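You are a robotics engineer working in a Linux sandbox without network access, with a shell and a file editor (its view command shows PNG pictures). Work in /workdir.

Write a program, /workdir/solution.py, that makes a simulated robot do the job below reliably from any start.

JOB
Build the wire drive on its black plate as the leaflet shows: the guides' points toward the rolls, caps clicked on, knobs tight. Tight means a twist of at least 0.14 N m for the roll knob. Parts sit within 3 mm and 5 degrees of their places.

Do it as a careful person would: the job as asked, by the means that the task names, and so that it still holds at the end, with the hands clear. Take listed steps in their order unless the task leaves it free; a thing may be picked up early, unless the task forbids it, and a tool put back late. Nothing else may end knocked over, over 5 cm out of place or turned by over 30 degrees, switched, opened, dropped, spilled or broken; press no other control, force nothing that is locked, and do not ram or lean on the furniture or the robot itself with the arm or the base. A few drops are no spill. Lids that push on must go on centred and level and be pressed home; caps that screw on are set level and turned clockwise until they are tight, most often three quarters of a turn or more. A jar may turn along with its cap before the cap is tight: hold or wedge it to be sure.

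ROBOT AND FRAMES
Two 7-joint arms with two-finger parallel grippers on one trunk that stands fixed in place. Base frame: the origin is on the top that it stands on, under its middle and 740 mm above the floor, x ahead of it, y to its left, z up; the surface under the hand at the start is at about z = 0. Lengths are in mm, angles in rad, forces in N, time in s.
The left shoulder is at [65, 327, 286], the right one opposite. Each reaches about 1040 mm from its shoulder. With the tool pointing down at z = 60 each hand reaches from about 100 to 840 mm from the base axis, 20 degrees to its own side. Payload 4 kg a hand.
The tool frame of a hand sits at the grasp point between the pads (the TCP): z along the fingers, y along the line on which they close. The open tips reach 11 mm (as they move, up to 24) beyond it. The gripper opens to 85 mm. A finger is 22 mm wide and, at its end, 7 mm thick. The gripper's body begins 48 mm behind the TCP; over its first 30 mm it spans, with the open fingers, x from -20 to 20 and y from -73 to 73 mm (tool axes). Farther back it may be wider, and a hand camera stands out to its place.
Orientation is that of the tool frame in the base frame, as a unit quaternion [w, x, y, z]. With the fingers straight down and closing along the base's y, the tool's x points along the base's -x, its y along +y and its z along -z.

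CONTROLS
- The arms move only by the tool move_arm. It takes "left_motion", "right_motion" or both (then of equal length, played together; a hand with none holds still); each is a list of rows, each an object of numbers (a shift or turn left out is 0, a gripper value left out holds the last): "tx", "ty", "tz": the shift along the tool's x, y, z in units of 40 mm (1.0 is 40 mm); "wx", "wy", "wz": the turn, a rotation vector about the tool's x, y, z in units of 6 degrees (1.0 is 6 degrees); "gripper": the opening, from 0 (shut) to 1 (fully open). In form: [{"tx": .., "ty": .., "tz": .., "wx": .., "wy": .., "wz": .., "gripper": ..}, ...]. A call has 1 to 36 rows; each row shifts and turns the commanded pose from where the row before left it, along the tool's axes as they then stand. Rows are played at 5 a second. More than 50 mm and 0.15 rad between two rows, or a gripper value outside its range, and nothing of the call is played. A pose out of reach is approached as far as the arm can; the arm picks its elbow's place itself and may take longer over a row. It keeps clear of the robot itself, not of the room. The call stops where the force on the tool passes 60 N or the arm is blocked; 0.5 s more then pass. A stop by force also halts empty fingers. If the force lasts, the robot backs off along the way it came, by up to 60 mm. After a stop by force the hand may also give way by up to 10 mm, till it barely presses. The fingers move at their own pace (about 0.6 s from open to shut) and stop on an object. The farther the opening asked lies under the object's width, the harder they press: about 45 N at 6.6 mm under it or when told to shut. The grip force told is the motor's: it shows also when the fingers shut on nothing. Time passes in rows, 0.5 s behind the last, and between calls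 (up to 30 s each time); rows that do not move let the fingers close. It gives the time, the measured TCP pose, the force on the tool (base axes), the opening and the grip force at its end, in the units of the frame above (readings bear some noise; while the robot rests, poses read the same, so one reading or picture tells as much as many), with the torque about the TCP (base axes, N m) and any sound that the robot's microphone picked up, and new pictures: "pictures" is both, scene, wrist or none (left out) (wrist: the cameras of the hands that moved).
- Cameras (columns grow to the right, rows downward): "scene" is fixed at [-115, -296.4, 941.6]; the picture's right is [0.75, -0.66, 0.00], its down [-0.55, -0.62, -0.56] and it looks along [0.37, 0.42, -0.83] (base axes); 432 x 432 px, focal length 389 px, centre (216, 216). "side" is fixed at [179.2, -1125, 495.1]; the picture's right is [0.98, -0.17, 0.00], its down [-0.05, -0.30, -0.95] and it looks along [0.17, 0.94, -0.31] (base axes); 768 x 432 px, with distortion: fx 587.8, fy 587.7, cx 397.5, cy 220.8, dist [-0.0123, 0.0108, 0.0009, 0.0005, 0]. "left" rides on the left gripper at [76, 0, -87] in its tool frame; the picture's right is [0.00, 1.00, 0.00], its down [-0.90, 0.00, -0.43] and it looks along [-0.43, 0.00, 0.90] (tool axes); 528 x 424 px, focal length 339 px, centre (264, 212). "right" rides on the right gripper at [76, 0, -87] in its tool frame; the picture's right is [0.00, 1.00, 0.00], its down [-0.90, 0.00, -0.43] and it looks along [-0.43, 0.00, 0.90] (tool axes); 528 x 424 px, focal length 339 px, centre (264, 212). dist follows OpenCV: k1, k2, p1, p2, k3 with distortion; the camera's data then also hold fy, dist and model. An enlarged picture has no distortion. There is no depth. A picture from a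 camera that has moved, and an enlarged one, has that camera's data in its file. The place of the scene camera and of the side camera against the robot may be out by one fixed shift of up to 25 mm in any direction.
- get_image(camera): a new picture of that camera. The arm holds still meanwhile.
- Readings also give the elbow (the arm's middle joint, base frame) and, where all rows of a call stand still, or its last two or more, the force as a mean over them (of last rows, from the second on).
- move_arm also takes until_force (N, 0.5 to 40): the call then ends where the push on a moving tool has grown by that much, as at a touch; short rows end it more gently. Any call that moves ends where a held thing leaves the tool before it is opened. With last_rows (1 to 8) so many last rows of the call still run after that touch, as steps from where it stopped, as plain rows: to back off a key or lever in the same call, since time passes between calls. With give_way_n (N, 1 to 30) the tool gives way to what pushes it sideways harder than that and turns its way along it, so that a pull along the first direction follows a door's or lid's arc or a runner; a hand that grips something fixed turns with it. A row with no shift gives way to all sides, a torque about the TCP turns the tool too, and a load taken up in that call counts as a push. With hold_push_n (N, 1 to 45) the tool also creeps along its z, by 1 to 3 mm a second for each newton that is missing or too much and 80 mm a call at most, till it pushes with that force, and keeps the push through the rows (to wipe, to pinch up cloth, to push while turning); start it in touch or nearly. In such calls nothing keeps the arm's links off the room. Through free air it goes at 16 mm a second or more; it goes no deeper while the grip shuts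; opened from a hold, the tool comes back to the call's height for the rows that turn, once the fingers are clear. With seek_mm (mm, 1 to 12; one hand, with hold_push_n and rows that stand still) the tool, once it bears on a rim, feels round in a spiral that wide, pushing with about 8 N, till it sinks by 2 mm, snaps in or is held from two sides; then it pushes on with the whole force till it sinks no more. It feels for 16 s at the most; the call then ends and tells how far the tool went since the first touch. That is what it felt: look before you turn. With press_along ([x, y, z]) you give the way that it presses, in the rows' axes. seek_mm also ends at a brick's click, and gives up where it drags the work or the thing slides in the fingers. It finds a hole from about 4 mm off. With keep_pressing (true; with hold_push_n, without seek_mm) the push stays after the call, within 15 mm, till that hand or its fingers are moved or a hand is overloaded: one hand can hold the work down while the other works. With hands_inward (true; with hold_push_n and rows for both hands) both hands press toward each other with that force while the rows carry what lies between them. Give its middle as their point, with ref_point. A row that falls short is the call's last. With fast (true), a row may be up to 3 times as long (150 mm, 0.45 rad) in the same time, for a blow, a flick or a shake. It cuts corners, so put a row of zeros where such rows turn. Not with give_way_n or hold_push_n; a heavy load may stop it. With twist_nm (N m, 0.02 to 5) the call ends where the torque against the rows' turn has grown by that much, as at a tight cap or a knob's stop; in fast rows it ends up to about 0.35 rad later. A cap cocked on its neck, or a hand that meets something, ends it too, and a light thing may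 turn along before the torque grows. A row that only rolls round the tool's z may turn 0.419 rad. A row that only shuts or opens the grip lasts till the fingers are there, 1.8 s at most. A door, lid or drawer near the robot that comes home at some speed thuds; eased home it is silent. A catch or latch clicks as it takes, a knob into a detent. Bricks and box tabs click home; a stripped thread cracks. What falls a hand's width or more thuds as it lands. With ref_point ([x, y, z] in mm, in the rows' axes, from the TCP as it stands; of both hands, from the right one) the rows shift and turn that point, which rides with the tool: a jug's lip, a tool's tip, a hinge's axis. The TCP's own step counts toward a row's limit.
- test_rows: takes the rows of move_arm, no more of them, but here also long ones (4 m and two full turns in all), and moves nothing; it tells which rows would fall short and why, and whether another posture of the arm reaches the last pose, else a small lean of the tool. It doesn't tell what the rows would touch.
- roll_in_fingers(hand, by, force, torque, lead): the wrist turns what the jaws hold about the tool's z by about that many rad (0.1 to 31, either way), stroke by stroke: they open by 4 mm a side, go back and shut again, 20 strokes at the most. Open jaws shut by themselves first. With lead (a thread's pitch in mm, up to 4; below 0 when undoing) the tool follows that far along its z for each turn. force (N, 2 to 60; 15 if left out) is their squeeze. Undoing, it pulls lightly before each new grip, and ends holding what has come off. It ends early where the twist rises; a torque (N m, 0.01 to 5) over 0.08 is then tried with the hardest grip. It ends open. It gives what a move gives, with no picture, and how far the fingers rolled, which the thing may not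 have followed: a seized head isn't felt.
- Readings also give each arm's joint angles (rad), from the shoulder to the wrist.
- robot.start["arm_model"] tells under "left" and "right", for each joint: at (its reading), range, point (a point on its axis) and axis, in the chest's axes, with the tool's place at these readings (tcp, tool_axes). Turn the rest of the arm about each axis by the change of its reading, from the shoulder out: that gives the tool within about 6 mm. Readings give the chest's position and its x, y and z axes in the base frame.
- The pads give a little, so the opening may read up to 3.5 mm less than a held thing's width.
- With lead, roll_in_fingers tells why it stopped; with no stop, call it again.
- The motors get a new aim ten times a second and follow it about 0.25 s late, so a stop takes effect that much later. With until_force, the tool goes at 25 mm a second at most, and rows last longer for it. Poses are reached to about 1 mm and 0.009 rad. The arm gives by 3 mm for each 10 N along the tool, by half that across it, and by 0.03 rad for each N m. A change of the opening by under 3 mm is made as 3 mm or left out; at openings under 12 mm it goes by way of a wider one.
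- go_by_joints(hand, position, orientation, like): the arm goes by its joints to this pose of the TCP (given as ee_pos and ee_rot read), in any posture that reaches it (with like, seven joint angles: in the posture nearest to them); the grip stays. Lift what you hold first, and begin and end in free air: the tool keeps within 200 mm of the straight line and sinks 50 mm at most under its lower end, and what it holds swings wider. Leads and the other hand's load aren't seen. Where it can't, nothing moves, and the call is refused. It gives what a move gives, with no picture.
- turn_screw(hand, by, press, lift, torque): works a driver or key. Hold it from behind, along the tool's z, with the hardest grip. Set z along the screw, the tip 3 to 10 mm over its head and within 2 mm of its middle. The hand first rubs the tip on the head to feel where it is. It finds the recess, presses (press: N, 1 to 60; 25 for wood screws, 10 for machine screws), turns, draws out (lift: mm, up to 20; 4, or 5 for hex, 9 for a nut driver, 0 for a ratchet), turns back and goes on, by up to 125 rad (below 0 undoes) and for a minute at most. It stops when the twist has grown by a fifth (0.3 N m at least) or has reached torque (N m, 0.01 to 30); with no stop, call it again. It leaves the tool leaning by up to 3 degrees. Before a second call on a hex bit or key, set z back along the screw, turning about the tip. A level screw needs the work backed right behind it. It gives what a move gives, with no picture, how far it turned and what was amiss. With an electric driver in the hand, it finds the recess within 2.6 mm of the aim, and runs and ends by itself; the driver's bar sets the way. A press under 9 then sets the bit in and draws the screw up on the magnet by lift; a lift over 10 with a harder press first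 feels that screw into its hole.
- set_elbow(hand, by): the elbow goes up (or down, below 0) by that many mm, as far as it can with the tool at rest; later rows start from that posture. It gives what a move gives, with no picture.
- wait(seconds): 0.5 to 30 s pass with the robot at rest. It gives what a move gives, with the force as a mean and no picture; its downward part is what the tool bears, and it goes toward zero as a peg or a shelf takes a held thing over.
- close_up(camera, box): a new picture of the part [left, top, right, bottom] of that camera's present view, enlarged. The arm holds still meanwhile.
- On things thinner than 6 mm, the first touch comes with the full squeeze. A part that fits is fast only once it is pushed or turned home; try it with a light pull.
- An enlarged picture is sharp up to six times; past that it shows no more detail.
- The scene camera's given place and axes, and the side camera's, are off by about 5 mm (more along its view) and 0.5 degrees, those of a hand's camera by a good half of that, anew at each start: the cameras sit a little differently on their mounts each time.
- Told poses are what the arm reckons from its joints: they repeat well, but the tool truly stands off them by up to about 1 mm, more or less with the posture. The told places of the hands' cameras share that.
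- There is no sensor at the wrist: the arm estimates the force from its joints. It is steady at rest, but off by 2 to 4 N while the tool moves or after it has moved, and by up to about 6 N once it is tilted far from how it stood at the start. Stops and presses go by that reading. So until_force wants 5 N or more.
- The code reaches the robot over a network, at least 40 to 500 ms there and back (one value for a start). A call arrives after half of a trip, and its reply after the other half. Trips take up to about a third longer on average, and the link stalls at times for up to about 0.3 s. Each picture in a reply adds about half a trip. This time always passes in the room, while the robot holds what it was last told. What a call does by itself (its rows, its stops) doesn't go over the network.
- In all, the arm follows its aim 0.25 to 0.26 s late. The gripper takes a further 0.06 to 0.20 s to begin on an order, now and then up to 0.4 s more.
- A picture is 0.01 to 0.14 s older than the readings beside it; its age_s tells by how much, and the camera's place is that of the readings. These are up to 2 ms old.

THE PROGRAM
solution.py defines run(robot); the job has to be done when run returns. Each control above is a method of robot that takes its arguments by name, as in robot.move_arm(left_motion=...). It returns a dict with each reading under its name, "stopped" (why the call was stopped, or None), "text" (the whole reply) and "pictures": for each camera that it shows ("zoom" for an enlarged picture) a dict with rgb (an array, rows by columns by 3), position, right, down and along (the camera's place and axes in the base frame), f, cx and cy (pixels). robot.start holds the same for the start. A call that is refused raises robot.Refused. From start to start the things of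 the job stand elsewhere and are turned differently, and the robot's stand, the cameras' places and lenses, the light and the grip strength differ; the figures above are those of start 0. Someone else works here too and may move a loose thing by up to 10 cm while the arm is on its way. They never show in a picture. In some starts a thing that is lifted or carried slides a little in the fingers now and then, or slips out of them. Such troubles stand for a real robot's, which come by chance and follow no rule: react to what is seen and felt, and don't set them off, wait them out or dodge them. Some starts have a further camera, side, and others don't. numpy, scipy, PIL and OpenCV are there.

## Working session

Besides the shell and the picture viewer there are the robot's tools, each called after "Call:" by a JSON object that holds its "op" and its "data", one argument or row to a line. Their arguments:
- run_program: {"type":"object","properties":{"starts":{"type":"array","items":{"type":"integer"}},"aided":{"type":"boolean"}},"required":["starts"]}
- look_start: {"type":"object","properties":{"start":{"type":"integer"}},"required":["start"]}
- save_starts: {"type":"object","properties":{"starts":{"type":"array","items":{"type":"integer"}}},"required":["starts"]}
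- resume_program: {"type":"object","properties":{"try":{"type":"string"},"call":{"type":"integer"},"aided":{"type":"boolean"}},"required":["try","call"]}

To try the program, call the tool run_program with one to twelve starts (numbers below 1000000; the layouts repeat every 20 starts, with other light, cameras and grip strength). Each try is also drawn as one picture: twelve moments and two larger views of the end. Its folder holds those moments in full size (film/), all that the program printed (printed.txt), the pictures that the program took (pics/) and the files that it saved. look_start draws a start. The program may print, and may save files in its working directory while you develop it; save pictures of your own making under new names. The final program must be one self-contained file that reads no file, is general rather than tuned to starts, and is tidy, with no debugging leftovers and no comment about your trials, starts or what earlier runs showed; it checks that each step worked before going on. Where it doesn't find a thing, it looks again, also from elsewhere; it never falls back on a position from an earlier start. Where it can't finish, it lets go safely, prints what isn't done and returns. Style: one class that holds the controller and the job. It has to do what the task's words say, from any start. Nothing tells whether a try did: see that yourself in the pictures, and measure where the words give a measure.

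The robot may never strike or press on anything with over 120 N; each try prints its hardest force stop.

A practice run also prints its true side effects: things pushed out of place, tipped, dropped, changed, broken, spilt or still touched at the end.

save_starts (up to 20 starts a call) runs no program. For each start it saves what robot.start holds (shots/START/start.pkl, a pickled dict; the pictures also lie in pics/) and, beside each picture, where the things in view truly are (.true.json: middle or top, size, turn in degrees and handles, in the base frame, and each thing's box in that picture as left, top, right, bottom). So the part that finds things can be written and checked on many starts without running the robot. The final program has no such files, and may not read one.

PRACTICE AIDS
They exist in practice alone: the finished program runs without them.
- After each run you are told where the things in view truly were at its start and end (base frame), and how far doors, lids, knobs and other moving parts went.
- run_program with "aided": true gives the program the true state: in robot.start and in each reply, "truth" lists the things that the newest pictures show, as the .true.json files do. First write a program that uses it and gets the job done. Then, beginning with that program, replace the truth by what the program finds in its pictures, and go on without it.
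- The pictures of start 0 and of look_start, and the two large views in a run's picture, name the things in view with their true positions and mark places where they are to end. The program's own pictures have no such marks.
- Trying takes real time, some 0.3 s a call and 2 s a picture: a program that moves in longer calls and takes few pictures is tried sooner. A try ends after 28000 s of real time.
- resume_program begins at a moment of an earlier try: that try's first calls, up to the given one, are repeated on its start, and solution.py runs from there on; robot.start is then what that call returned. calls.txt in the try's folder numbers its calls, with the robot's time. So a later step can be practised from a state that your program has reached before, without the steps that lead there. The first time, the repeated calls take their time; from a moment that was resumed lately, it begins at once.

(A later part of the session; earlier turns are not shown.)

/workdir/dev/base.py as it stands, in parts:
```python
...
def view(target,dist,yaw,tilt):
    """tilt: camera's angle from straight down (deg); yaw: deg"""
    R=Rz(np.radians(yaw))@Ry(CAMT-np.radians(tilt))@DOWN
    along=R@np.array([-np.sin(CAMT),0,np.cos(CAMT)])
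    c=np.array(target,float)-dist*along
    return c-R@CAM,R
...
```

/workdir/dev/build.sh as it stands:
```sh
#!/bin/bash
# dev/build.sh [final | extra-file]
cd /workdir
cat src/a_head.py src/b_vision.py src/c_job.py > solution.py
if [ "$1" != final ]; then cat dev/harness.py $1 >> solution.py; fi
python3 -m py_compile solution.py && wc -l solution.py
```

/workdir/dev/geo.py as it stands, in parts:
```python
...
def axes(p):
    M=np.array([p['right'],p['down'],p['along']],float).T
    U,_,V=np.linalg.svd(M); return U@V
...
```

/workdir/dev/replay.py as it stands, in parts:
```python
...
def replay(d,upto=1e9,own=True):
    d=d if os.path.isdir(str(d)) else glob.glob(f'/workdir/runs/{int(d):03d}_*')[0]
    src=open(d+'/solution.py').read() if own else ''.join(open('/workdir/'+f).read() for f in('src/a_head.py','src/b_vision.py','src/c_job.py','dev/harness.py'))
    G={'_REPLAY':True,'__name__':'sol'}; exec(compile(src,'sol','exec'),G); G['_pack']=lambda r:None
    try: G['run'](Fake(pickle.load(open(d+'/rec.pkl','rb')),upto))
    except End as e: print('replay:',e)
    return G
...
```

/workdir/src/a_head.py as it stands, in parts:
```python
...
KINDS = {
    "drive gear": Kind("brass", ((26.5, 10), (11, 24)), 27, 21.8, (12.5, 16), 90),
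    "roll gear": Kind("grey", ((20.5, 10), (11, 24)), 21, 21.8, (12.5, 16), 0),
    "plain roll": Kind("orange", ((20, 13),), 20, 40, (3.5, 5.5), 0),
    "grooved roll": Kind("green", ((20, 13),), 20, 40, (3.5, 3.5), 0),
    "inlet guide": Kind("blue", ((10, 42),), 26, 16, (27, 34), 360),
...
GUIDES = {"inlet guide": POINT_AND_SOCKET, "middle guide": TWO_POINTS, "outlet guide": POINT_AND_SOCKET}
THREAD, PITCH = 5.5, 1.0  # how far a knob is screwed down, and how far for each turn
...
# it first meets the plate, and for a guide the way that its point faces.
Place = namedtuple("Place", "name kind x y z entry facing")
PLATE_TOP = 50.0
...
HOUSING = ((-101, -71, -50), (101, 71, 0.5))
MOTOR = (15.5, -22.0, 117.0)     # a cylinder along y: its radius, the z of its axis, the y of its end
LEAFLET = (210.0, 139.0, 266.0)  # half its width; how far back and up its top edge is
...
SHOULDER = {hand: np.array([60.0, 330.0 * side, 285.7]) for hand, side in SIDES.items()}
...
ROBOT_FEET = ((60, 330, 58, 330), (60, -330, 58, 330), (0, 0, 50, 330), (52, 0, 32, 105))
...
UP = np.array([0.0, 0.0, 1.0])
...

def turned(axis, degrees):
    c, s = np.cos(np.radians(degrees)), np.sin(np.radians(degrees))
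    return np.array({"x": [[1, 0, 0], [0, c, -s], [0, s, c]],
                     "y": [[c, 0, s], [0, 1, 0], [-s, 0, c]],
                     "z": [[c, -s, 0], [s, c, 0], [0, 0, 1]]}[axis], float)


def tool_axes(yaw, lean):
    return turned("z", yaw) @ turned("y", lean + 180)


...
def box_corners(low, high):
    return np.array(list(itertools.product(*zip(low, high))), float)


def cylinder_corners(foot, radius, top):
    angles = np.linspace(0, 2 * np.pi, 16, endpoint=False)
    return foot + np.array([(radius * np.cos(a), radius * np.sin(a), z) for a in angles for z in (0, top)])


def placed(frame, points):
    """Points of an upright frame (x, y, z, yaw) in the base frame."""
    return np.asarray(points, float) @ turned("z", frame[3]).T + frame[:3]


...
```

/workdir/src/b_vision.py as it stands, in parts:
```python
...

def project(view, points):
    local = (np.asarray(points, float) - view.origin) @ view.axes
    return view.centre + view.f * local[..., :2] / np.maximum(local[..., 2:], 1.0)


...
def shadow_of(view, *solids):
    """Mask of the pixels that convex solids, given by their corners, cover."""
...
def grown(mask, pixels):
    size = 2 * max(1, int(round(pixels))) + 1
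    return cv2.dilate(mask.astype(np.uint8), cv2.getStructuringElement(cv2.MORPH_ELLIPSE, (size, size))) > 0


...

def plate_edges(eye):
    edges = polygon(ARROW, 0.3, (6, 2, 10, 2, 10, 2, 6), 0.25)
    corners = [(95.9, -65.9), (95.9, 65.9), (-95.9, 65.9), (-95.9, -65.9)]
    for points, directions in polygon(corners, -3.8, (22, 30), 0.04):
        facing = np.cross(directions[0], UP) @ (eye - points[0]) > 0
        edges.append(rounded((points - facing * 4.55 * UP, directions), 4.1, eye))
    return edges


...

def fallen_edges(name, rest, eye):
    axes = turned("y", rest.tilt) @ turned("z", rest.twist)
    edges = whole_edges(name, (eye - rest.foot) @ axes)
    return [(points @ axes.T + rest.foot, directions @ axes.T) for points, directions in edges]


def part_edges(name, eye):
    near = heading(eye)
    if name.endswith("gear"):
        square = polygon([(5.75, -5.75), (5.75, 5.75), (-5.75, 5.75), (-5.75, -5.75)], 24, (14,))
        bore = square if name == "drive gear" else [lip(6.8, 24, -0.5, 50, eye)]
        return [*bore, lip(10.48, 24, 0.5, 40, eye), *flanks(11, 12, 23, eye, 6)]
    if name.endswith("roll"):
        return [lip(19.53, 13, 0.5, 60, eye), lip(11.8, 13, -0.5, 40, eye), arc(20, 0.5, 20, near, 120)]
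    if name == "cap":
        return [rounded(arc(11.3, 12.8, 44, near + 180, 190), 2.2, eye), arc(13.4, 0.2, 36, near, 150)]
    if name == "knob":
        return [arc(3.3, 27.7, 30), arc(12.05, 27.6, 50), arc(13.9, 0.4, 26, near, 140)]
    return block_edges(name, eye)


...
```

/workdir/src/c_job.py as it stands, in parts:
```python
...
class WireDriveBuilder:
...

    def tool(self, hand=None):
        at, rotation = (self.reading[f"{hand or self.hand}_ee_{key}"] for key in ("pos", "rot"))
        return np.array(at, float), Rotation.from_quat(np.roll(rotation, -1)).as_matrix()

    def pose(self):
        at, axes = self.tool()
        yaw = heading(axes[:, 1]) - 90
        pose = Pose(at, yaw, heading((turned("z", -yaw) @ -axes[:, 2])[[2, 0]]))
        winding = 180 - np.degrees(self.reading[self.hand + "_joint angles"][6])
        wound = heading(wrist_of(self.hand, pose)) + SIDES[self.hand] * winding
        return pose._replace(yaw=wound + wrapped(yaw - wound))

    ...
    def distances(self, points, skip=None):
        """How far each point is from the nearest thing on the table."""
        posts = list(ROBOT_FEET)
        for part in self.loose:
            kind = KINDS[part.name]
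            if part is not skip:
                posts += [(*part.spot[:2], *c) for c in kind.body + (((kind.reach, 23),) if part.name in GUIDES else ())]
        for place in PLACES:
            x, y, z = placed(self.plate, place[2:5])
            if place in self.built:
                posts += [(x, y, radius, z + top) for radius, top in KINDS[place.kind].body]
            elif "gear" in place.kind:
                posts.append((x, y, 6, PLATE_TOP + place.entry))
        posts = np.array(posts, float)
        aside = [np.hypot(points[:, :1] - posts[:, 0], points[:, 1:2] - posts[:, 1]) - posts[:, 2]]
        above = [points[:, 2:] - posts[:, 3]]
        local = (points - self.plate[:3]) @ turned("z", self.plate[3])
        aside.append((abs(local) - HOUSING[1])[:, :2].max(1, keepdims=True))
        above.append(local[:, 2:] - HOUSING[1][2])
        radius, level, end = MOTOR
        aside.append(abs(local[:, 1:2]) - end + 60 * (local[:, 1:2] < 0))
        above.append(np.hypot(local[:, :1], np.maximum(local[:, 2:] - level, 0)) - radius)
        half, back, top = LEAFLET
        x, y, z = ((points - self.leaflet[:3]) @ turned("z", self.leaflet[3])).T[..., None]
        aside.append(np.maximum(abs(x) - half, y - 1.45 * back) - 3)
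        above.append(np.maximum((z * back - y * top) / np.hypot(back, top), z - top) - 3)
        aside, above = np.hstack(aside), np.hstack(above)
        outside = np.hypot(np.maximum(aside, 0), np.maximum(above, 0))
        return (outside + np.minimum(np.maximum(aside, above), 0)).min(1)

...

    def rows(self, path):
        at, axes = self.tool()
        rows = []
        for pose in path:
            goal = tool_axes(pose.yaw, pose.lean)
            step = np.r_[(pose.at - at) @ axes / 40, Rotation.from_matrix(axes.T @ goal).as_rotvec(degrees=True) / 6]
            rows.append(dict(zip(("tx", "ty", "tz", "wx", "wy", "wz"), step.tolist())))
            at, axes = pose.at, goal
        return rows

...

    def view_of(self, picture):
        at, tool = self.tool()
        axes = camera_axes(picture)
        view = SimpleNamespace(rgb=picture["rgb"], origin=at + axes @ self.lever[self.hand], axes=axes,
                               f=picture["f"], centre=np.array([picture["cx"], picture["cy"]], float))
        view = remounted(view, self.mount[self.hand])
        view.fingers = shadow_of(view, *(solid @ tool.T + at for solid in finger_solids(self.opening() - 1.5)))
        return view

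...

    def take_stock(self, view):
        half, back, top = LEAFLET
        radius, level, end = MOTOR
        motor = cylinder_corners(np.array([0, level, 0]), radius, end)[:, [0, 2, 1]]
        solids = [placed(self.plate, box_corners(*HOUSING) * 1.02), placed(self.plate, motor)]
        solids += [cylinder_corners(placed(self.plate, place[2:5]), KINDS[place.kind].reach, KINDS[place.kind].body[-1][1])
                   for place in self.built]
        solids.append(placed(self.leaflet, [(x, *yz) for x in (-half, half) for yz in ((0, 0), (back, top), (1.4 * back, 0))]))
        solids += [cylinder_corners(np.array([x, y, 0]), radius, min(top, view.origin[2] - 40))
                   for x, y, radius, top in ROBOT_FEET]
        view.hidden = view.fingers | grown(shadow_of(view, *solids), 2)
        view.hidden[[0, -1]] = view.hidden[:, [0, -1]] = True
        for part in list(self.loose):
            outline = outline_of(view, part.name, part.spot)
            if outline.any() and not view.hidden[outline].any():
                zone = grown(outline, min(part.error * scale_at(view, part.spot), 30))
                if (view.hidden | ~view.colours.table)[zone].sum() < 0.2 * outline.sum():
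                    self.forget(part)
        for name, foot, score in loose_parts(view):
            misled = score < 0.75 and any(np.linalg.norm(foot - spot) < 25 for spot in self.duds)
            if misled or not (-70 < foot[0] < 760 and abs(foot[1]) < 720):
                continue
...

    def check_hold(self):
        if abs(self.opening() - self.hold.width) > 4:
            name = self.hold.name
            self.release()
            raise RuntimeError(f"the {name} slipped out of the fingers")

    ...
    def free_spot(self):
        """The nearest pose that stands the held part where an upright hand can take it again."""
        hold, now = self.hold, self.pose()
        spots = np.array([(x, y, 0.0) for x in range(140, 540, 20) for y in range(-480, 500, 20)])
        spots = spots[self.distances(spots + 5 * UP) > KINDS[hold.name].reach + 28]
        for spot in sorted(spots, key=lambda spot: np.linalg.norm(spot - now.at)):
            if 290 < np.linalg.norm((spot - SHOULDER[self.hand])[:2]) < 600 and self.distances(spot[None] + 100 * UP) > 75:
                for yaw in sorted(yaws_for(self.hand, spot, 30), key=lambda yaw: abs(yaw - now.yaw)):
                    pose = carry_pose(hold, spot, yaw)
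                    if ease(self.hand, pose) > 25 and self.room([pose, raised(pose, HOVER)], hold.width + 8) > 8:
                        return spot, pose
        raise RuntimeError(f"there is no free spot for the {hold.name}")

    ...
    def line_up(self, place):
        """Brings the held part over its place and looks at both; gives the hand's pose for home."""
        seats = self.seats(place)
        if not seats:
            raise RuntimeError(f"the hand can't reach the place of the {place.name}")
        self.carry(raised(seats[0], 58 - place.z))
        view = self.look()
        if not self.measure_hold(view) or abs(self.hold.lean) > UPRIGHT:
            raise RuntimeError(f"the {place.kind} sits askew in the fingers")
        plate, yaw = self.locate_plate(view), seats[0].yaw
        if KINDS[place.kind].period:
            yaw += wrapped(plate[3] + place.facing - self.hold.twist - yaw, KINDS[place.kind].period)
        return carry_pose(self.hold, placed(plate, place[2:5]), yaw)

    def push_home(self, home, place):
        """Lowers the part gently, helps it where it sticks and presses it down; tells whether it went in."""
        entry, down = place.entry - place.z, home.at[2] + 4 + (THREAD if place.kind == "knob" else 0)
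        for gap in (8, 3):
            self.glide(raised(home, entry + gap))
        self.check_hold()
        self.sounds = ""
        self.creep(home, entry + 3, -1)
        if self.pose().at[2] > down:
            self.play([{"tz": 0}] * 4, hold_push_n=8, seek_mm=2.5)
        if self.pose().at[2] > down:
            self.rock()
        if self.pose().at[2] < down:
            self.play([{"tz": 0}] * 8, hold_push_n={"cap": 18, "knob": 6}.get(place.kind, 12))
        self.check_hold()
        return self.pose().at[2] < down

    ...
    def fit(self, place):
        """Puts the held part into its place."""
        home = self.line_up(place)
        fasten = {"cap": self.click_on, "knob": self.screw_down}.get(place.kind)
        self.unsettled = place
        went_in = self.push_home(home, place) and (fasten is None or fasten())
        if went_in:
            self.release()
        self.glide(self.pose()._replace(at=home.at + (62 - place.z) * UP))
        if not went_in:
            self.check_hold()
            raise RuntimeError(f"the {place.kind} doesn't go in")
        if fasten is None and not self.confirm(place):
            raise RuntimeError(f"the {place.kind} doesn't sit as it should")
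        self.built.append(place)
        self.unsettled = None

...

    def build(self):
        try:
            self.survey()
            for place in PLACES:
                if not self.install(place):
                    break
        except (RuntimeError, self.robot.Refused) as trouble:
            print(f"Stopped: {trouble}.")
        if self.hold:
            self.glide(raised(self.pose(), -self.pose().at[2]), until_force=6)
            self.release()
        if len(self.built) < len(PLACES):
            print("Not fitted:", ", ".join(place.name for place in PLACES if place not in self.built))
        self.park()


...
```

```bash
cd /workdir && for s in 61 66 67 69; do echo == $s; n=$(grep -n '!! the fingers missed' runs/024_start$s/log.txt | head -1 | cut -d: -f1); sed -n "$((n-18)),$((n+16))p" runs/024_start$s/log.txt | cut -c1-150; done
```

```text
== 61
  91  157.4 INSTALL front right gear
  91  157.4   PICK roll gear G(28.6,<roll gear [468.1 143.8]>,right,P(468.1,143.8,36.2,y-165.0,l0.0),21.8,31.8)
  91  157.4     TRAVEL P(468.1,143.8,106.2,y-165.0,l0.0)
  92  160.7       > move r 7  [467.2 143.9 105.2] F [-1.6 -0.6 -0.6] w 29.2 j 0.9 0.9 0.0 1.0 -0.0 1.2 -0.6 
  92  160.7     INSPECT <roll gear [468.1 143.8]>
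  93  160.7       > get_image
  94  160.7       > close_up
  94  160.7       fit_edges roll gear [467.8  144.38  -0.03   0.     0.     0.  ] d [ 0.35 -0.04 -0.03  0.    0.    0.  ] share 1.00
  94  160.7       fit_edges knob [466.45 144.28   0.02   0.     0.     0.  ] d [-0.4  -0.14  0.02  0.    0.    0.  ] share 0.45
  94  160.7       = True
  94  160.7     TRAVEL P(467.8,144.4,106.2,y-165.0,l0.0)
  95  162.9       > move r 3  [468.7 144.0 106.8] F [-1.1 -0.7 0.3] w 29.2 j 0.9 0.9 0.0 1.0 -0.0 1.2 -0.6 
  95  162.9     FORGET <roll gear [467.8 144.4]>
  96  164.3     > move r 4  [467.1 144.5 65.3] F [0.6 -1.6 0.0] w 29.2 j 0.9 1.0 0.0 1.1 -0.0 1.1 -0.6 
  97  166.6     > move r 3 {'until_force': 12} [468.1 144.6 36.6] F [-0.1 -0.2 0.3] w 29.2 j 0.9 1.0 0.0 1.1 -0.0 1.0 -0.6 
  98  167.6     > move r 1  [468.1 144.6 36.7] F [-0.3 -0.2 0.4] w 0.0 j 0.9 1.0 0.0 1.1 -0.0 1.0 -0.6 
  99  168.8     > move r 1  [468.1 144.6 36.6] F [-0.2 -0.2 0.3] w 32.0 j 0.9 1.0 0.0 1.1 -0.0 1.0 -0.6 
 100  170.3     > move r 4  [468.1 144.4 106.8] F [-0.9 -0.6 0.0] w 32.0 j 0.9 0.9 0.0 1.0 -0.0 1.2 -0.6 
 100  170.3     !! the fingers missed the roll gear
 100  170.3   RECOVER
 101  171.7     > move r 4  [467.9 144.3 164.7] F [-0.7 0.4 -0.7] w 32.0 j 0.9 0.9 0.0 1.0 -0.0 1.3 -0.6 
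 101  171.7     LOOK_ROUND
 101  171.7       TRAVEL P(441.9,129.2,228.8,y-150.0,l25.0)
 102  173.8         > move r 7  [440.8 129.3 228.4] F [1.0 0.1 0.7] w 32.0 j 1.0 0.5 0.1 1.6 0.2 0.7 -0.6 
 103  173.8       > get_image
 103  173.8   PICK roll gear G(28.0,<roll gear [440.3 215.7]>,left,P(440.3,215.7,36.2,y45.0,l0.0),21.8,31.8)
 104  176.3     > move r 5  [441.6 129.0 345.5] F [1.3 -0.4 0.6] w 32.0 j 1.0 0.4 0.0 1.3 0.2 1.0 -0.5 
 105  182.1     > go_b r 0  [250.0 -539.6 345.0] F [1.3 0.1 -0.1] w 32.0 j -0.9 -0.1 -0.0 1.8 -0.0 1.4 0.8 
 106  183.5     > move l 1  [249.7 540.5 345.3] F [-2.6 1.0 -1.7] w 31.6 j -0.9 -0.1 -0.0 1.8 -0.0 1.4 0.8 
 106  183.5     TRAVEL P(440.3,215.7,106.2,y45.0,l0.0)
 107  187.8       > go_b l 0  [440.2 215.4 344.9] F [-0.9 1.4 -1.4] w 31.6 j 0.2 0.2 -0.1 1.5 0.0 1.4 2.1 
 108  190.3       > move l 9  [440.4 216.5 106.2] F [-3.4 1.2 0.2] w 31.6 j 0.3 0.5 -0.0 2.0 0.0 0.7 2.0 
 108  190.3     INSPECT <roll gear [440.3 215.7]>
 109  190.3       > get_image
 110  190.3       > close_up
== 66
 347  577.0     > go_b l 0  [250.1 540.1 345.1] F [1.7 -0.3 0.0] w 23.5 j -0.9 -0.1 -0.0 1.8 -0.0 1.4 0.8 
 348  578.1     > move r 1  [250.5 -540.3 345.5] F [0.6 0.0 0.6] w 36.8 j -0.9 -0.1 -0.0 1.8 -0.0 1.4 0.8 
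 348  578.1     TRAVEL P(373.0,-240.0,97.3,y-285.0,l0.0)
 349  587.3       > go_b r 0  [373.4 -239.7 345.2] F [0.4 -3.4 0.4] w 36.8 j 0.2 0.0 -0.1 1.7 0.0 1.4 -2.1 
 350  589.7       > move r 9  [372.2 -239.4 97.3] F [0.3 -1.9 0.3] w 36.8 j 0.3 0.4 0.0 2.2 0.0 0.6 -2.1 
 350  589.7     INSPECT <cap [ 373. -240.]>
 351  589.7       > get_image
 352  589.7       > close_up
 352  589.7       fit_edges cap [ 374.27 -238.08   -0.18    0.      0.      0.  ] d [-0.03  0.2  -0.18  0.    0.    0.  ] share 1.00
 352  589.7       = True
 352  589.7     TRAVEL P(374.3,-238.1,97.3,y-285.0,l0.0)
 353  591.3       > move r 3  [374.7 -238.3 97.7] F [0.3 -1.9 0.1] w 36.8 j 0.3 0.4 -0.0 2.2 -0.0 0.6 -2.1 
 353  591.3     FORGET <cap [ 374.3 -238.1]>
 354  592.7     > move r 4  [373.4 -238.3 56.5] F [1.3 -2.2 0.8] w 36.8 j 0.3 0.5 0.0 2.2 -0.0 0.4 -2.1 
 355  594.8     > move r 3 {'until_force': 12} [375.1 -238.1 27.9] F [0.4 -2.2 0.5] w 36.8 j 0.3 0.6 0.0 2.2 -0.0 0.3 -2.1 
 356  596.0     > move r 1  [375.0 -238.1 27.8] F [0.5 -2.2 0.6] w 0.0 j 0.3 0.6 0.0 2.2 -0.0 0.3 -2.1 
 357  597.1     > move r 1  [375.0 -238.1 27.8] F [0.3 -2.2 0.6] w 36.8 j 0.3 0.6 0.0 2.2 -0.0 0.3 -2.1 
 358  598.5     > move r 4  [373.7 -238.3 97.8] F [0.7 -2.0 0.4] w 36.8 j 0.3 0.4 -0.0 2.2 0.0 0.6 -2.1 
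 358  598.5     !! the fingers missed the cap
 358  598.5   RECOVER
 359  599.8     > move r 4  [373.9 -238.2 164.5] F [0.9 -0.2 1.0] w 36.8 j 0.3 0.2 -0.0 2.1 0.0 0.8 -2.1 
 359  599.8     LOOK_ROUND
 359  599.8       TRAVEL P(374.9,-208.8,229.2,y-270.0,l25.0)
 360  601.8         > move r 7  [375.6 -208.7 229.4] F [0.4 -1.8 0.3] w 36.8 j 0.6 0.3 -0.0 1.8 0.4 1.3 -2.4 
 361  601.8       > get_image
 361  601.8   PICK cap G(28.9,<cap [ 272.9 -100.1]>,right,P(272.9,-100.1,27.3,y-255.0,l0.0),27,37)
 361  601.8     TRAVEL P(272.9,-100.1,97.3,y-255.0,l0.0)
 362  604.6       > move r 10  [272.4 -100.6 97.4] F [1.5 -2.2 -0.4] w 36.8 j 0.7 0.4 -0.2 2.2 0.2 0.5 -2.3 
 362  604.6     INSPECT <cap [ 272.9 -100.1]>
 363  604.6       > get_image
 364  604.6       > close_up
 364  604.6       fit_edges cap [273.5  -98.62  -0.13   0.     0.     0.  ] d [-0.04  0.24 -0.13  0.    0.    0.  ] share 1.00
 364  604.6       = True
 364  604.6     TRAVEL P(273.5,-98.6,97.3,y-255.0,l0.0)
 365  606.3       > move r 3  [273.6 -98.9 97.5] F [1.2 -2.2 -0.2] w 36.8 j 0.6 0.4 -0.2 2.2 0.2 0.5 -2.3 
== 67
  51   95.3   PICK drive gear G(28.3,<drive gear [302.6 229.7]>,right,P(302.6,229.7,36.2,y-225.0,l0.0),21.8,31.8)
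  52   98.5     > move r 1  [295.1 75.8 211.1] F [0.3 0.6 -0.9] w 32.0 j 1.6 0.5 0.8 1.6 -0.4 1.2 -1.5 
  52   98.5     TRAVEL P(302.6,229.7,106.2,y-225.0,l0.0)
  53  100.1       > set_ r 0 {'by': 200} [295.5 75.6 210.6] F [0.5 -0.2 -0.7] w 32.0 j 1.3 0.5 0.4 1.6 -0.2 1.1 -1.7 {'right hand out of reach, approa
  54  102.2       > move r 7  [301.9 230.3 106.6] F [0.0 0.3 -1.6] w 32.0 j 1.3 0.9 0.3 1.1 -0.3 1.1 -1.8 
  54  102.2     INSPECT <drive gear [302.6 229.7]>
  55  102.2       > get_image
  56  102.2       > close_up
  56  102.2       fit_edges drive gear [302.4  229.62  -0.15  23.21   0.     0.  ] d [-0.43  0.2  -0.15 -0.79  0.    0.  ] share 1.00
  56  102.2       = True
  56  102.2     TRAVEL P(302.4,229.6,106.2,y-225.0,l0.0)
  57  103.8       > move r 3  [302.7 229.9 105.6] F [-0.3 0.3 -0.6] w 32.0 j 1.3 0.9 0.3 1.1 -0.3 1.1 -1.8 
  57  103.8     FORGET <drive gear [302.4 229.6]>
  58  104.9     > move r 3  [303.0 229.0 66.0] F [-0.3 1.1 -0.1] w 32.0 j 1.3 0.9 0.3 1.2 -0.3 1.1 -1.8 
  59  107.1     > move r 3 {'until_force': 12} [301.3 229.7 36.5] F [0.6 0.3 1.1] w 32.0 j 1.3 1.0 0.3 1.2 -0.3 1.0 -1.8 
  60  108.2     > move r 1  [301.3 229.7 36.4] F [0.6 0.3 1.4] w 0.0 j 1.3 1.0 0.3 1.2 -0.3 1.0 -1.8 
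  61  109.4     > move r 1  [301.3 229.7 36.4] F [0.8 0.2 1.3] w 32.0 j 1.3 1.0 0.3 1.2 -0.3 1.0 -1.8 
  62  110.7     > move r 4  [303.6 229.8 107.1] F [0.4 -0.1 0.2] w 32.0 j 1.3 0.9 0.3 1.1 -0.3 1.1 -1.8 
  62  110.7     !! the fingers missed the drive gear
  62  110.7   RECOVER
  63  112.0     > move r 4  [303.2 230.1 164.8] F [0.9 -0.2 0.6] w 32.0 j 1.3 0.8 0.3 1.1 -0.2 1.3 -1.8 
  63  112.0     LOOK_ROUND
  63  112.0       TRAVEL P(277.5,244.5,229.5,y-210.0,l25.0)
  64  114.0         > move r 7  [276.3 244.6 229.6] F [0.4 0.5 -0.5] w 32.0 j 1.6 0.9 0.4 0.8 0.1 1.6 -1.8 
  65  114.0       > get_image
  65  114.0   PICK drive gear G(28.3,<drive gear [332.5 177.4]>,left,P(332.5,177.4,36.2,y75.0,l0.0),21.8,31.8)
  66  115.8     > move r 5  [274.8 232.4 343.8] F [0.4 0.1 0.6] w 32.0 j 1.5 0.9 0.4 0.4 0.1 1.9 -1.7 
  67  123.9     > go_b r 0  [250.2 -540.1 345.2] F [0.6 0.3 1.0] w 32.0 j -0.9 -0.1 -0.1 1.8 -0.0 1.4 0.9 
  68  125.0     > move l 1  [250.5 539.8 344.7] F [0.9 -2.4 0.0] w 32.0 j -1.0 -0.1 -0.1 1.8 -0.0 1.4 0.8 
  68  125.0     TRAVEL P(332.5,177.4,106.2,y75.0,l0.0)
  69  129.3       > go_b l 0  [332.8 177.1 345.0] F [1.0 -3.5 -0.2] w 32.0 j 0.2 0.0 -0.3 1.7 0.0 1.4 1.3 
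  70  131.7       > move l 9  [332.1 177.1 106.5] F [-0.7 -2.6 0.4] w 32.0 j 0.3 0.4 -0.2 2.2 0.2 0.6 1.1 
  70  131.7     INSPECT <drive gear [332.5 177.4]>
  71  131.7       > get_image
  72  131.7       > close_up
== 69
 324  565.5 INSTALL left cap
 324  565.5   PICK cap G(28.1,<cap [ 455.5 -245.2]>,right,P(455.5,-245.2,27.3,y-45.0,l0.0),27,37)
 325  567.1     > move r 1  [392.5 -84.2 158.7] F [-0.5 -1.5 -0.4] w 37.2 j 0.5 0.4 -0.3 1.8 0.1 0.9 2.4 
 325  567.1     TRAVEL P(455.5,-245.2,97.3,y-45.0,l0.0)
 326  569.5       > move r 9  [455.9 -244.7 96.7] F [0.8 -1.9 0.3] w 37.2 j 0.2 0.5 -0.0 1.9 0.0 0.7 2.1 
 326  569.5     INSPECT <cap [ 455.5 -245.2]>
 327  569.5       > get_image
 328  569.5       > close_up
 328  569.5       fit_edges cap [ 455.02 -244.84   -0.17    0.      0.      0.  ] d [-0.03  0.15 -0.17  0.    0.    0.  ] share 1.00
 328  569.5       = True
 328  569.5     TRAVEL P(455.0,-244.8,97.3,y-45.0,l0.0)
 329  571.2       > move r 3  [455.4 -244.9 97.3] F [-0.4 -2.2 -0.5] w 37.2 j 0.2 0.5 -0.0 2.0 0.0 0.7 2.1 
 329  571.2     FORGET <cap [ 455.  -244.8]>
 330  572.3     > move r 3  [454.4 -244.9 57.0] F [0.0 -1.7 0.4] w 37.2 j 0.2 0.6 -0.0 2.0 0.0 0.6 2.1 
 331  574.5     > move r 3 {'until_force': 12} [454.8 -244.5 27.7] F [0.8 -1.6 0.5] w 37.2 j 0.2 0.7 -0.0 2.0 0.0 0.5 2.1 
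 332  575.6     > move r 1  [454.9 -244.6 27.7] F [1.0 -1.8 1.5] w 0.0 j 0.2 0.7 -0.0 2.0 0.0 0.5 2.1 
 333  576.8     > move r 1  [454.8 -244.6 27.6] F [0.9 -1.8 1.6] w 36.9 j 0.2 0.7 -0.0 2.0 0.0 0.5 2.1 
 334  578.1     > move r 4  [455.2 -244.9 97.8] F [0.1 -0.9 -0.7] w 36.9 j 0.2 0.5 -0.0 2.0 0.0 0.7 2.1 
 334  578.1     !! the fingers missed the cap
 334  578.1   RECOVER
 335  579.5     > move r 4  [455.5 -245.1 164.5] F [0.8 -1.4 -0.3] w 36.9 j 0.2 0.4 -0.0 1.9 0.0 0.9 2.1 
 335  579.5     LOOK_ROUND
 335  579.5       TRAVEL P(471.0,-269.9,229.1,y-60.0,l25.0)
 336  581.5         > move r 7  [470.5 -269.7 229.4] F [0.5 -0.4 0.9] w 36.9 j -0.1 0.5 -0.1 1.6 -0.3 1.4 2.3 
 337  581.5       > get_image
 337  581.5   PICK cap G(28.9,<cap [ 393.3 -268.2]>,right,P(393.3,-268.2,27.3,y-60.0,l0.0),27,37)
 337  581.5     TRAVEL P(393.3,-268.2,97.3,y-60.0,l0.0)
 338  584.1       > move r 8  [393.2 -267.8 97.1] F [0.3 -1.2 0.7] w 36.9 j 0.2 0.4 0.1 2.2 -0.1 0.6 2.0 
 338  584.1     INSPECT <cap [ 393.3 -268.2]>
 339  584.1       > get_image
 340  584.1       > close_up
 340  584.1       fit_edges cap [ 393.24 -268.36   -0.15    0.      0.      0.  ] d [-0.06 -0.07 -0.15  0.    0.    0.  ] share 0.99
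 340  584.1       = True
 340  584.1     TRAVEL P(393.2,-268.4,97.3,y-60.0,l0.0)
 341  585.7       > move r 3  [393.6 -268.5 96.9] F [0.8 -1.2 -0.2] w 36.9 j 0.2 0.4 0.1 2.2 -0.0 0.6 2.0 
```

```bash
cd /workdir && cp -r src dev/src_before_025 && awk 'length>120{print FILENAME":"FNR": "length}' src/*.py; python3 - <<'E'
import ast,re
src=''.join(open(f'/workdir/src/{n}.py').read() for n in('a_head','b_vision','c_job'))
t=ast.parse(src)
names=[n.name for n in ast.walk(t) if isinstance(n,ast.FunctionDef)]
names+=[x.id for n in t.body if isinstance(n,ast.Assign) for tg in n.targets for x in ast.walk(tg) if isinstance(x,ast.Name)]
names+=[a.asname or a.name for n in t.body if isinstance(n,(ast.Import,ast.ImportFrom)) for a in n.names]
for n in names:
    c=len(re.findall(r'\b'+n+r'\b',src))
    if c<2: print('unused',n)
# unused locals / args
for f in ast.walk(t):
    if isinstance(f,ast.FunctionDef):
        st={x.id for x in ast.walk(f) if isinstance(x,ast.Name) and isinstance(x.ctx,ast.Store)}|{a.arg for a in f.args.args}
        ld={x.id for x in ast.walk(f) if isinstance(x,ast.Name) and isinstance(x.ctx,ast.Load)}
        if st-ld-{'_','self'}: print(f.name,st-ld)
print([f.name for f in ast.walk(t) if isinstance(f,ast.FunctionDef) and not ast.get_docstring(f)])
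E
python3 -m pyflakes --version; python3 -m pycodestyle --version
```

```text
src/c_job.py:56: 121
src/c_job.py:215: 123
src/c_job.py:217: 127
src/c_job.py:446: 123
unused run
unused __init__
['turned', 'tool_axes', 'wrapped', 'heading', 'unit', 'box_corners', 'cylinder_corners', 'raised', 'same_grip', 'best_of', 'camera_axes', 'project', 'grown', 'middle_of', 'line', 'polygon', 'arc', 'plate_edges', 'fallen_edges', 'part_edges', 'edge_points', 'smoothed', 'run', 'arrow_light', 'misfit', '__init__', 'tool', 'pose', 'opening', 'rows', 'play', 'glide', 'set_opening', 'park', 'use', 'view_of', 'take_stock', 'forget', 'check_hold', 'carry', 'release', 'build']
python3.13: No module named pyflakes
python3.13: No module named pycodestyle
```

```bash
cd /workdir && python3 - <<'E'
import re
def sub(path, old, new):
    s=open(path).read(); assert s.count(old)==1,(path,old,s.count(old)); open(path,'w').write(s.replace(old,new))
A,B,C='src/a_head.py','src/b_vision.py','src/c_job.py'
sub(C,'''            kind = KINDS[part.name]
            if part is not skip:
                posts += [(*part.spot[:2], *c) for c in kind.body + (((kind.reach, 23),) if part.name in GUIDES else ())]
''','''            kind = KINDS[part.name]
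            brass = [(kind.reach, 23)] if part.name in GUIDES else []
            if part is not skip:
                posts += [(*part.spot[:2], radius, top) for radius, top in [*kind.body, *brass]]
''')
sub(C,'''    def take_stock(self, view):
        half, back, top = LEAFLET
        radius, level, end = MOTOR
        motor = cylinder_corners(np.array([0, level, 0]), radius, end)[:, [0, 2, 1]]
        solids = [placed(self.plate, box_corners(*HOUSING) * 1.02), placed(self.plate, motor)]
        solids += [cylinder_corners(placed(self.plate, place[2:5]), KINDS[place.kind].reach, KINDS[place.kind].body[-1][1])
                   for place in self.built]
        solids.append(placed(self.leaflet, [(x, *yz) for x in (-half, half) for yz in ((0, 0), (back, top), (1.4 * back, 0))]))
        solids += [cylinder_corners(np.array([x, y, 0]), radius, min(top, view.origin[2] - 40))
                   for x, y, radius, top in ROBOT_FEET]
        view.hidden = view.fingers | grown(shadow_of(view, *solids), 2)
        view.hidden[[0, -1]] = view.hidden[:, [0, -1]] = True
        for part in list(self.loose):
''','''    def hidden_in(self, view):
        """Mask of the pixels in which the work, the leaflet or the robot hides the table."""
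        half, back, top = LEAFLET
        radius, level, end = MOTOR
        motor = cylinder_corners(np.array([0, level, 0]), radius, end)[:, [0, 2, 1]]
        leaflet = [(x, y, z) for x in (-half, half) for y, z in ((0, 0), (back, top), (1.4 * back, 0))]
        solids = [placed(self.plate, box_corners(*HOUSING) * 1.02), placed(self.plate, motor),
                  placed(self.leaflet, leaflet)]
        for place in self.built:
            kind = KINDS[place.kind]
            solids.append(cylinder_corners(placed(self.plate, place.foot), kind.reach, kind.body[-1][1]))
        for x, y, radius, top in ROBOT_FEET:
            solids.append(cylinder_corners(np.array([x, y, 0]), radius, min(top, view.origin[2] - 40)))
        hidden = view.fingers | grown(shadow_of(view, *solids), 2)
        hidden[[0, -1]] = hidden[:, [0, -1]] = True
        return hidden

    def take_stock(self, view):
        """Drops from the list the parts that a view shows to be gone, and adds those that it shows."""
        view.hidden = self.hidden_in(view)
        for part in list(self.loose):
''')
sub(C,'''            if 290 < np.linalg.norm((spot - SHOULDER[self.hand])[:2]) < 600 and self.distances(spot[None] + 100 * UP) > 75:
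''','''            handy = 290 < np.linalg.norm((spot - SHOULDER[self.hand])[:2]) < 600
            if handy and self.distances(spot[None] + 100 * UP) > 75:
''')
# a place's foot as one field
s=open(C).read().replace('place[2:5]','place.foot')
s=s.replace('58 - place.z','58 - place.foot[2]').replace('62 - place.z','62 - place.foot[2]')
s=s.replace('''        entry, down = place.entry - place.z, home.at[2] + 4 + (THREAD if place.kind == "knob" else 0)
''','''        entry = place.entry - place.foot[2]
        down = home.at[2] + 4 + (THREAD if place.kind == "knob" else 0)
''')
assert 'place.z' not in s
open(C,'w').write(s)
s=open(A).read()
s=s.replace('"name kind x y z entry facing"','"name kind foot entry facing"')
s=re.sub(r'(Place\("[^"]+", "[^"]+", )([^,]+, [^,]+, [^,]+), ',r'\1(\2), ',s)
open(A,'w').write(s)
# docstrings
sub(A,'def turned(axis, degrees):\n','def turned(axis, degrees):\n    """The matrix of a turn about x, y or z."""\n')
sub(A,'def tool_axes(yaw, lean):\n','def tool_axes(yaw, lean):\n    """The axes of a hand that points down; its camera is on the side that faces away from the yaw."""\n')
sub(B,'def project(view, points):\n','def project(view, points):\n    """The pixels at which these points show."""\n')
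sub(B,'def plate_edges(eye):\n','def plate_edges(eye):\n    """The plate\'s arrow and its rounded rim."""\n')
sub(B,'def fallen_edges(name, rest, eye):\n','def fallen_edges(name, rest, eye):\n    """The edges of a guide that lies on the table."""\n')
sub(B,'def part_edges(name, eye):\n','def part_edges(name, eye):\n    """The edges that show best on an upright part: its rims, its bore and its sides."""\n')
sub(C,'    def tool(self, hand=None):\n','    def tool(self, hand=None):\n        """The TCP and the tool\'s axes."""\n')
sub(C,'    def pose(self):\n','    def pose(self):\n        """The working hand\'s pose; the last joint tells how its yaw is wound."""\n')
sub(C,'    def rows(self, path):\n','    def rows(self, path):\n        """The rows of move_arm that lead along a path from where the hand is."""\n')
sub(C,'    def view_of(self, picture):\n','    def view_of(self, picture):\n        """A picture with its camera\'s corrected place and a mask of the fingers."""\n')
sub(C,'    def check_hold(self):\n','    def check_hold(self):\n        """Fails if the opening shows that the part has left the fingers."""\n')
sub(C,'    def build(self):\n','    def build(self):\n        """Does the whole job, and ends with both hands empty and parked."""\n')
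E
sed -n '/^PLACES/,/^)/p' src/a_head.py; awk 'length>120{print FILENAME":"FNR": "length}' src/*.py; grep -n "place\.z\|place\[2" dev/*.py | head
```

```text
PLACES = (
    Place("drive gear", "drive gear", (0, SHAFT, 0), 33, 0),
    Place("front left gear", "roll gear", (-35, FRONT, 0), 36, 0),
    Place("front right gear", "roll gear", (35, FRONT, 0), 36, 0),
    Place("back left gear", "roll gear", (-35, BACK, 0), 33, 0),
    Place("back right gear", "roll gear", (35, BACK, 0), 33, 0),
    Place("left plain roll", "plain roll", (-35, BACK, 10), 24, 0),
    Place("right plain roll", "plain roll", (35, BACK, 10), 24, 0),
    Place("left grooved roll", "grooved roll", (-35, FRONT, 10), 24, 0),
    Place("right grooved roll", "grooved roll", (35, FRONT, 10), 24, 0),
    Place("inlet guide", "inlet guide", (-74.9, WIRE, 0), 14, 0),
    Place("middle guide", "middle guide", (0, WIRE, 0), 14, 0),
    Place("outlet guide", "outlet guide", (74.9, WIRE, 0), 14, 180),
    Place("left cap", "cap", (-35, BACK, 24), 33, 0),
    Place("right cap", "cap", (35, BACK, 24), 33, 0),
    Place("drive gear's cap", "cap", (0, SHAFT, 24), 33, 0),
    Place("left knob", "knob", (-35, FRONT, 24), 36, 0),
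    Place("right knob", "knob", (35, FRONT, 24), 36, 0),
)
dev/x_paths.py:8:            s.glide(raised(home._replace(at=home.at + off), place.entry - place.z + 3)); s.set_opening(s.hold.width + 8)
```

```bash
cd /workdir && sed -i 's/place\.z/place.foot[2]/' dev/x_paths.py && dev/build.sh
```

```text
1490 solution.py
```

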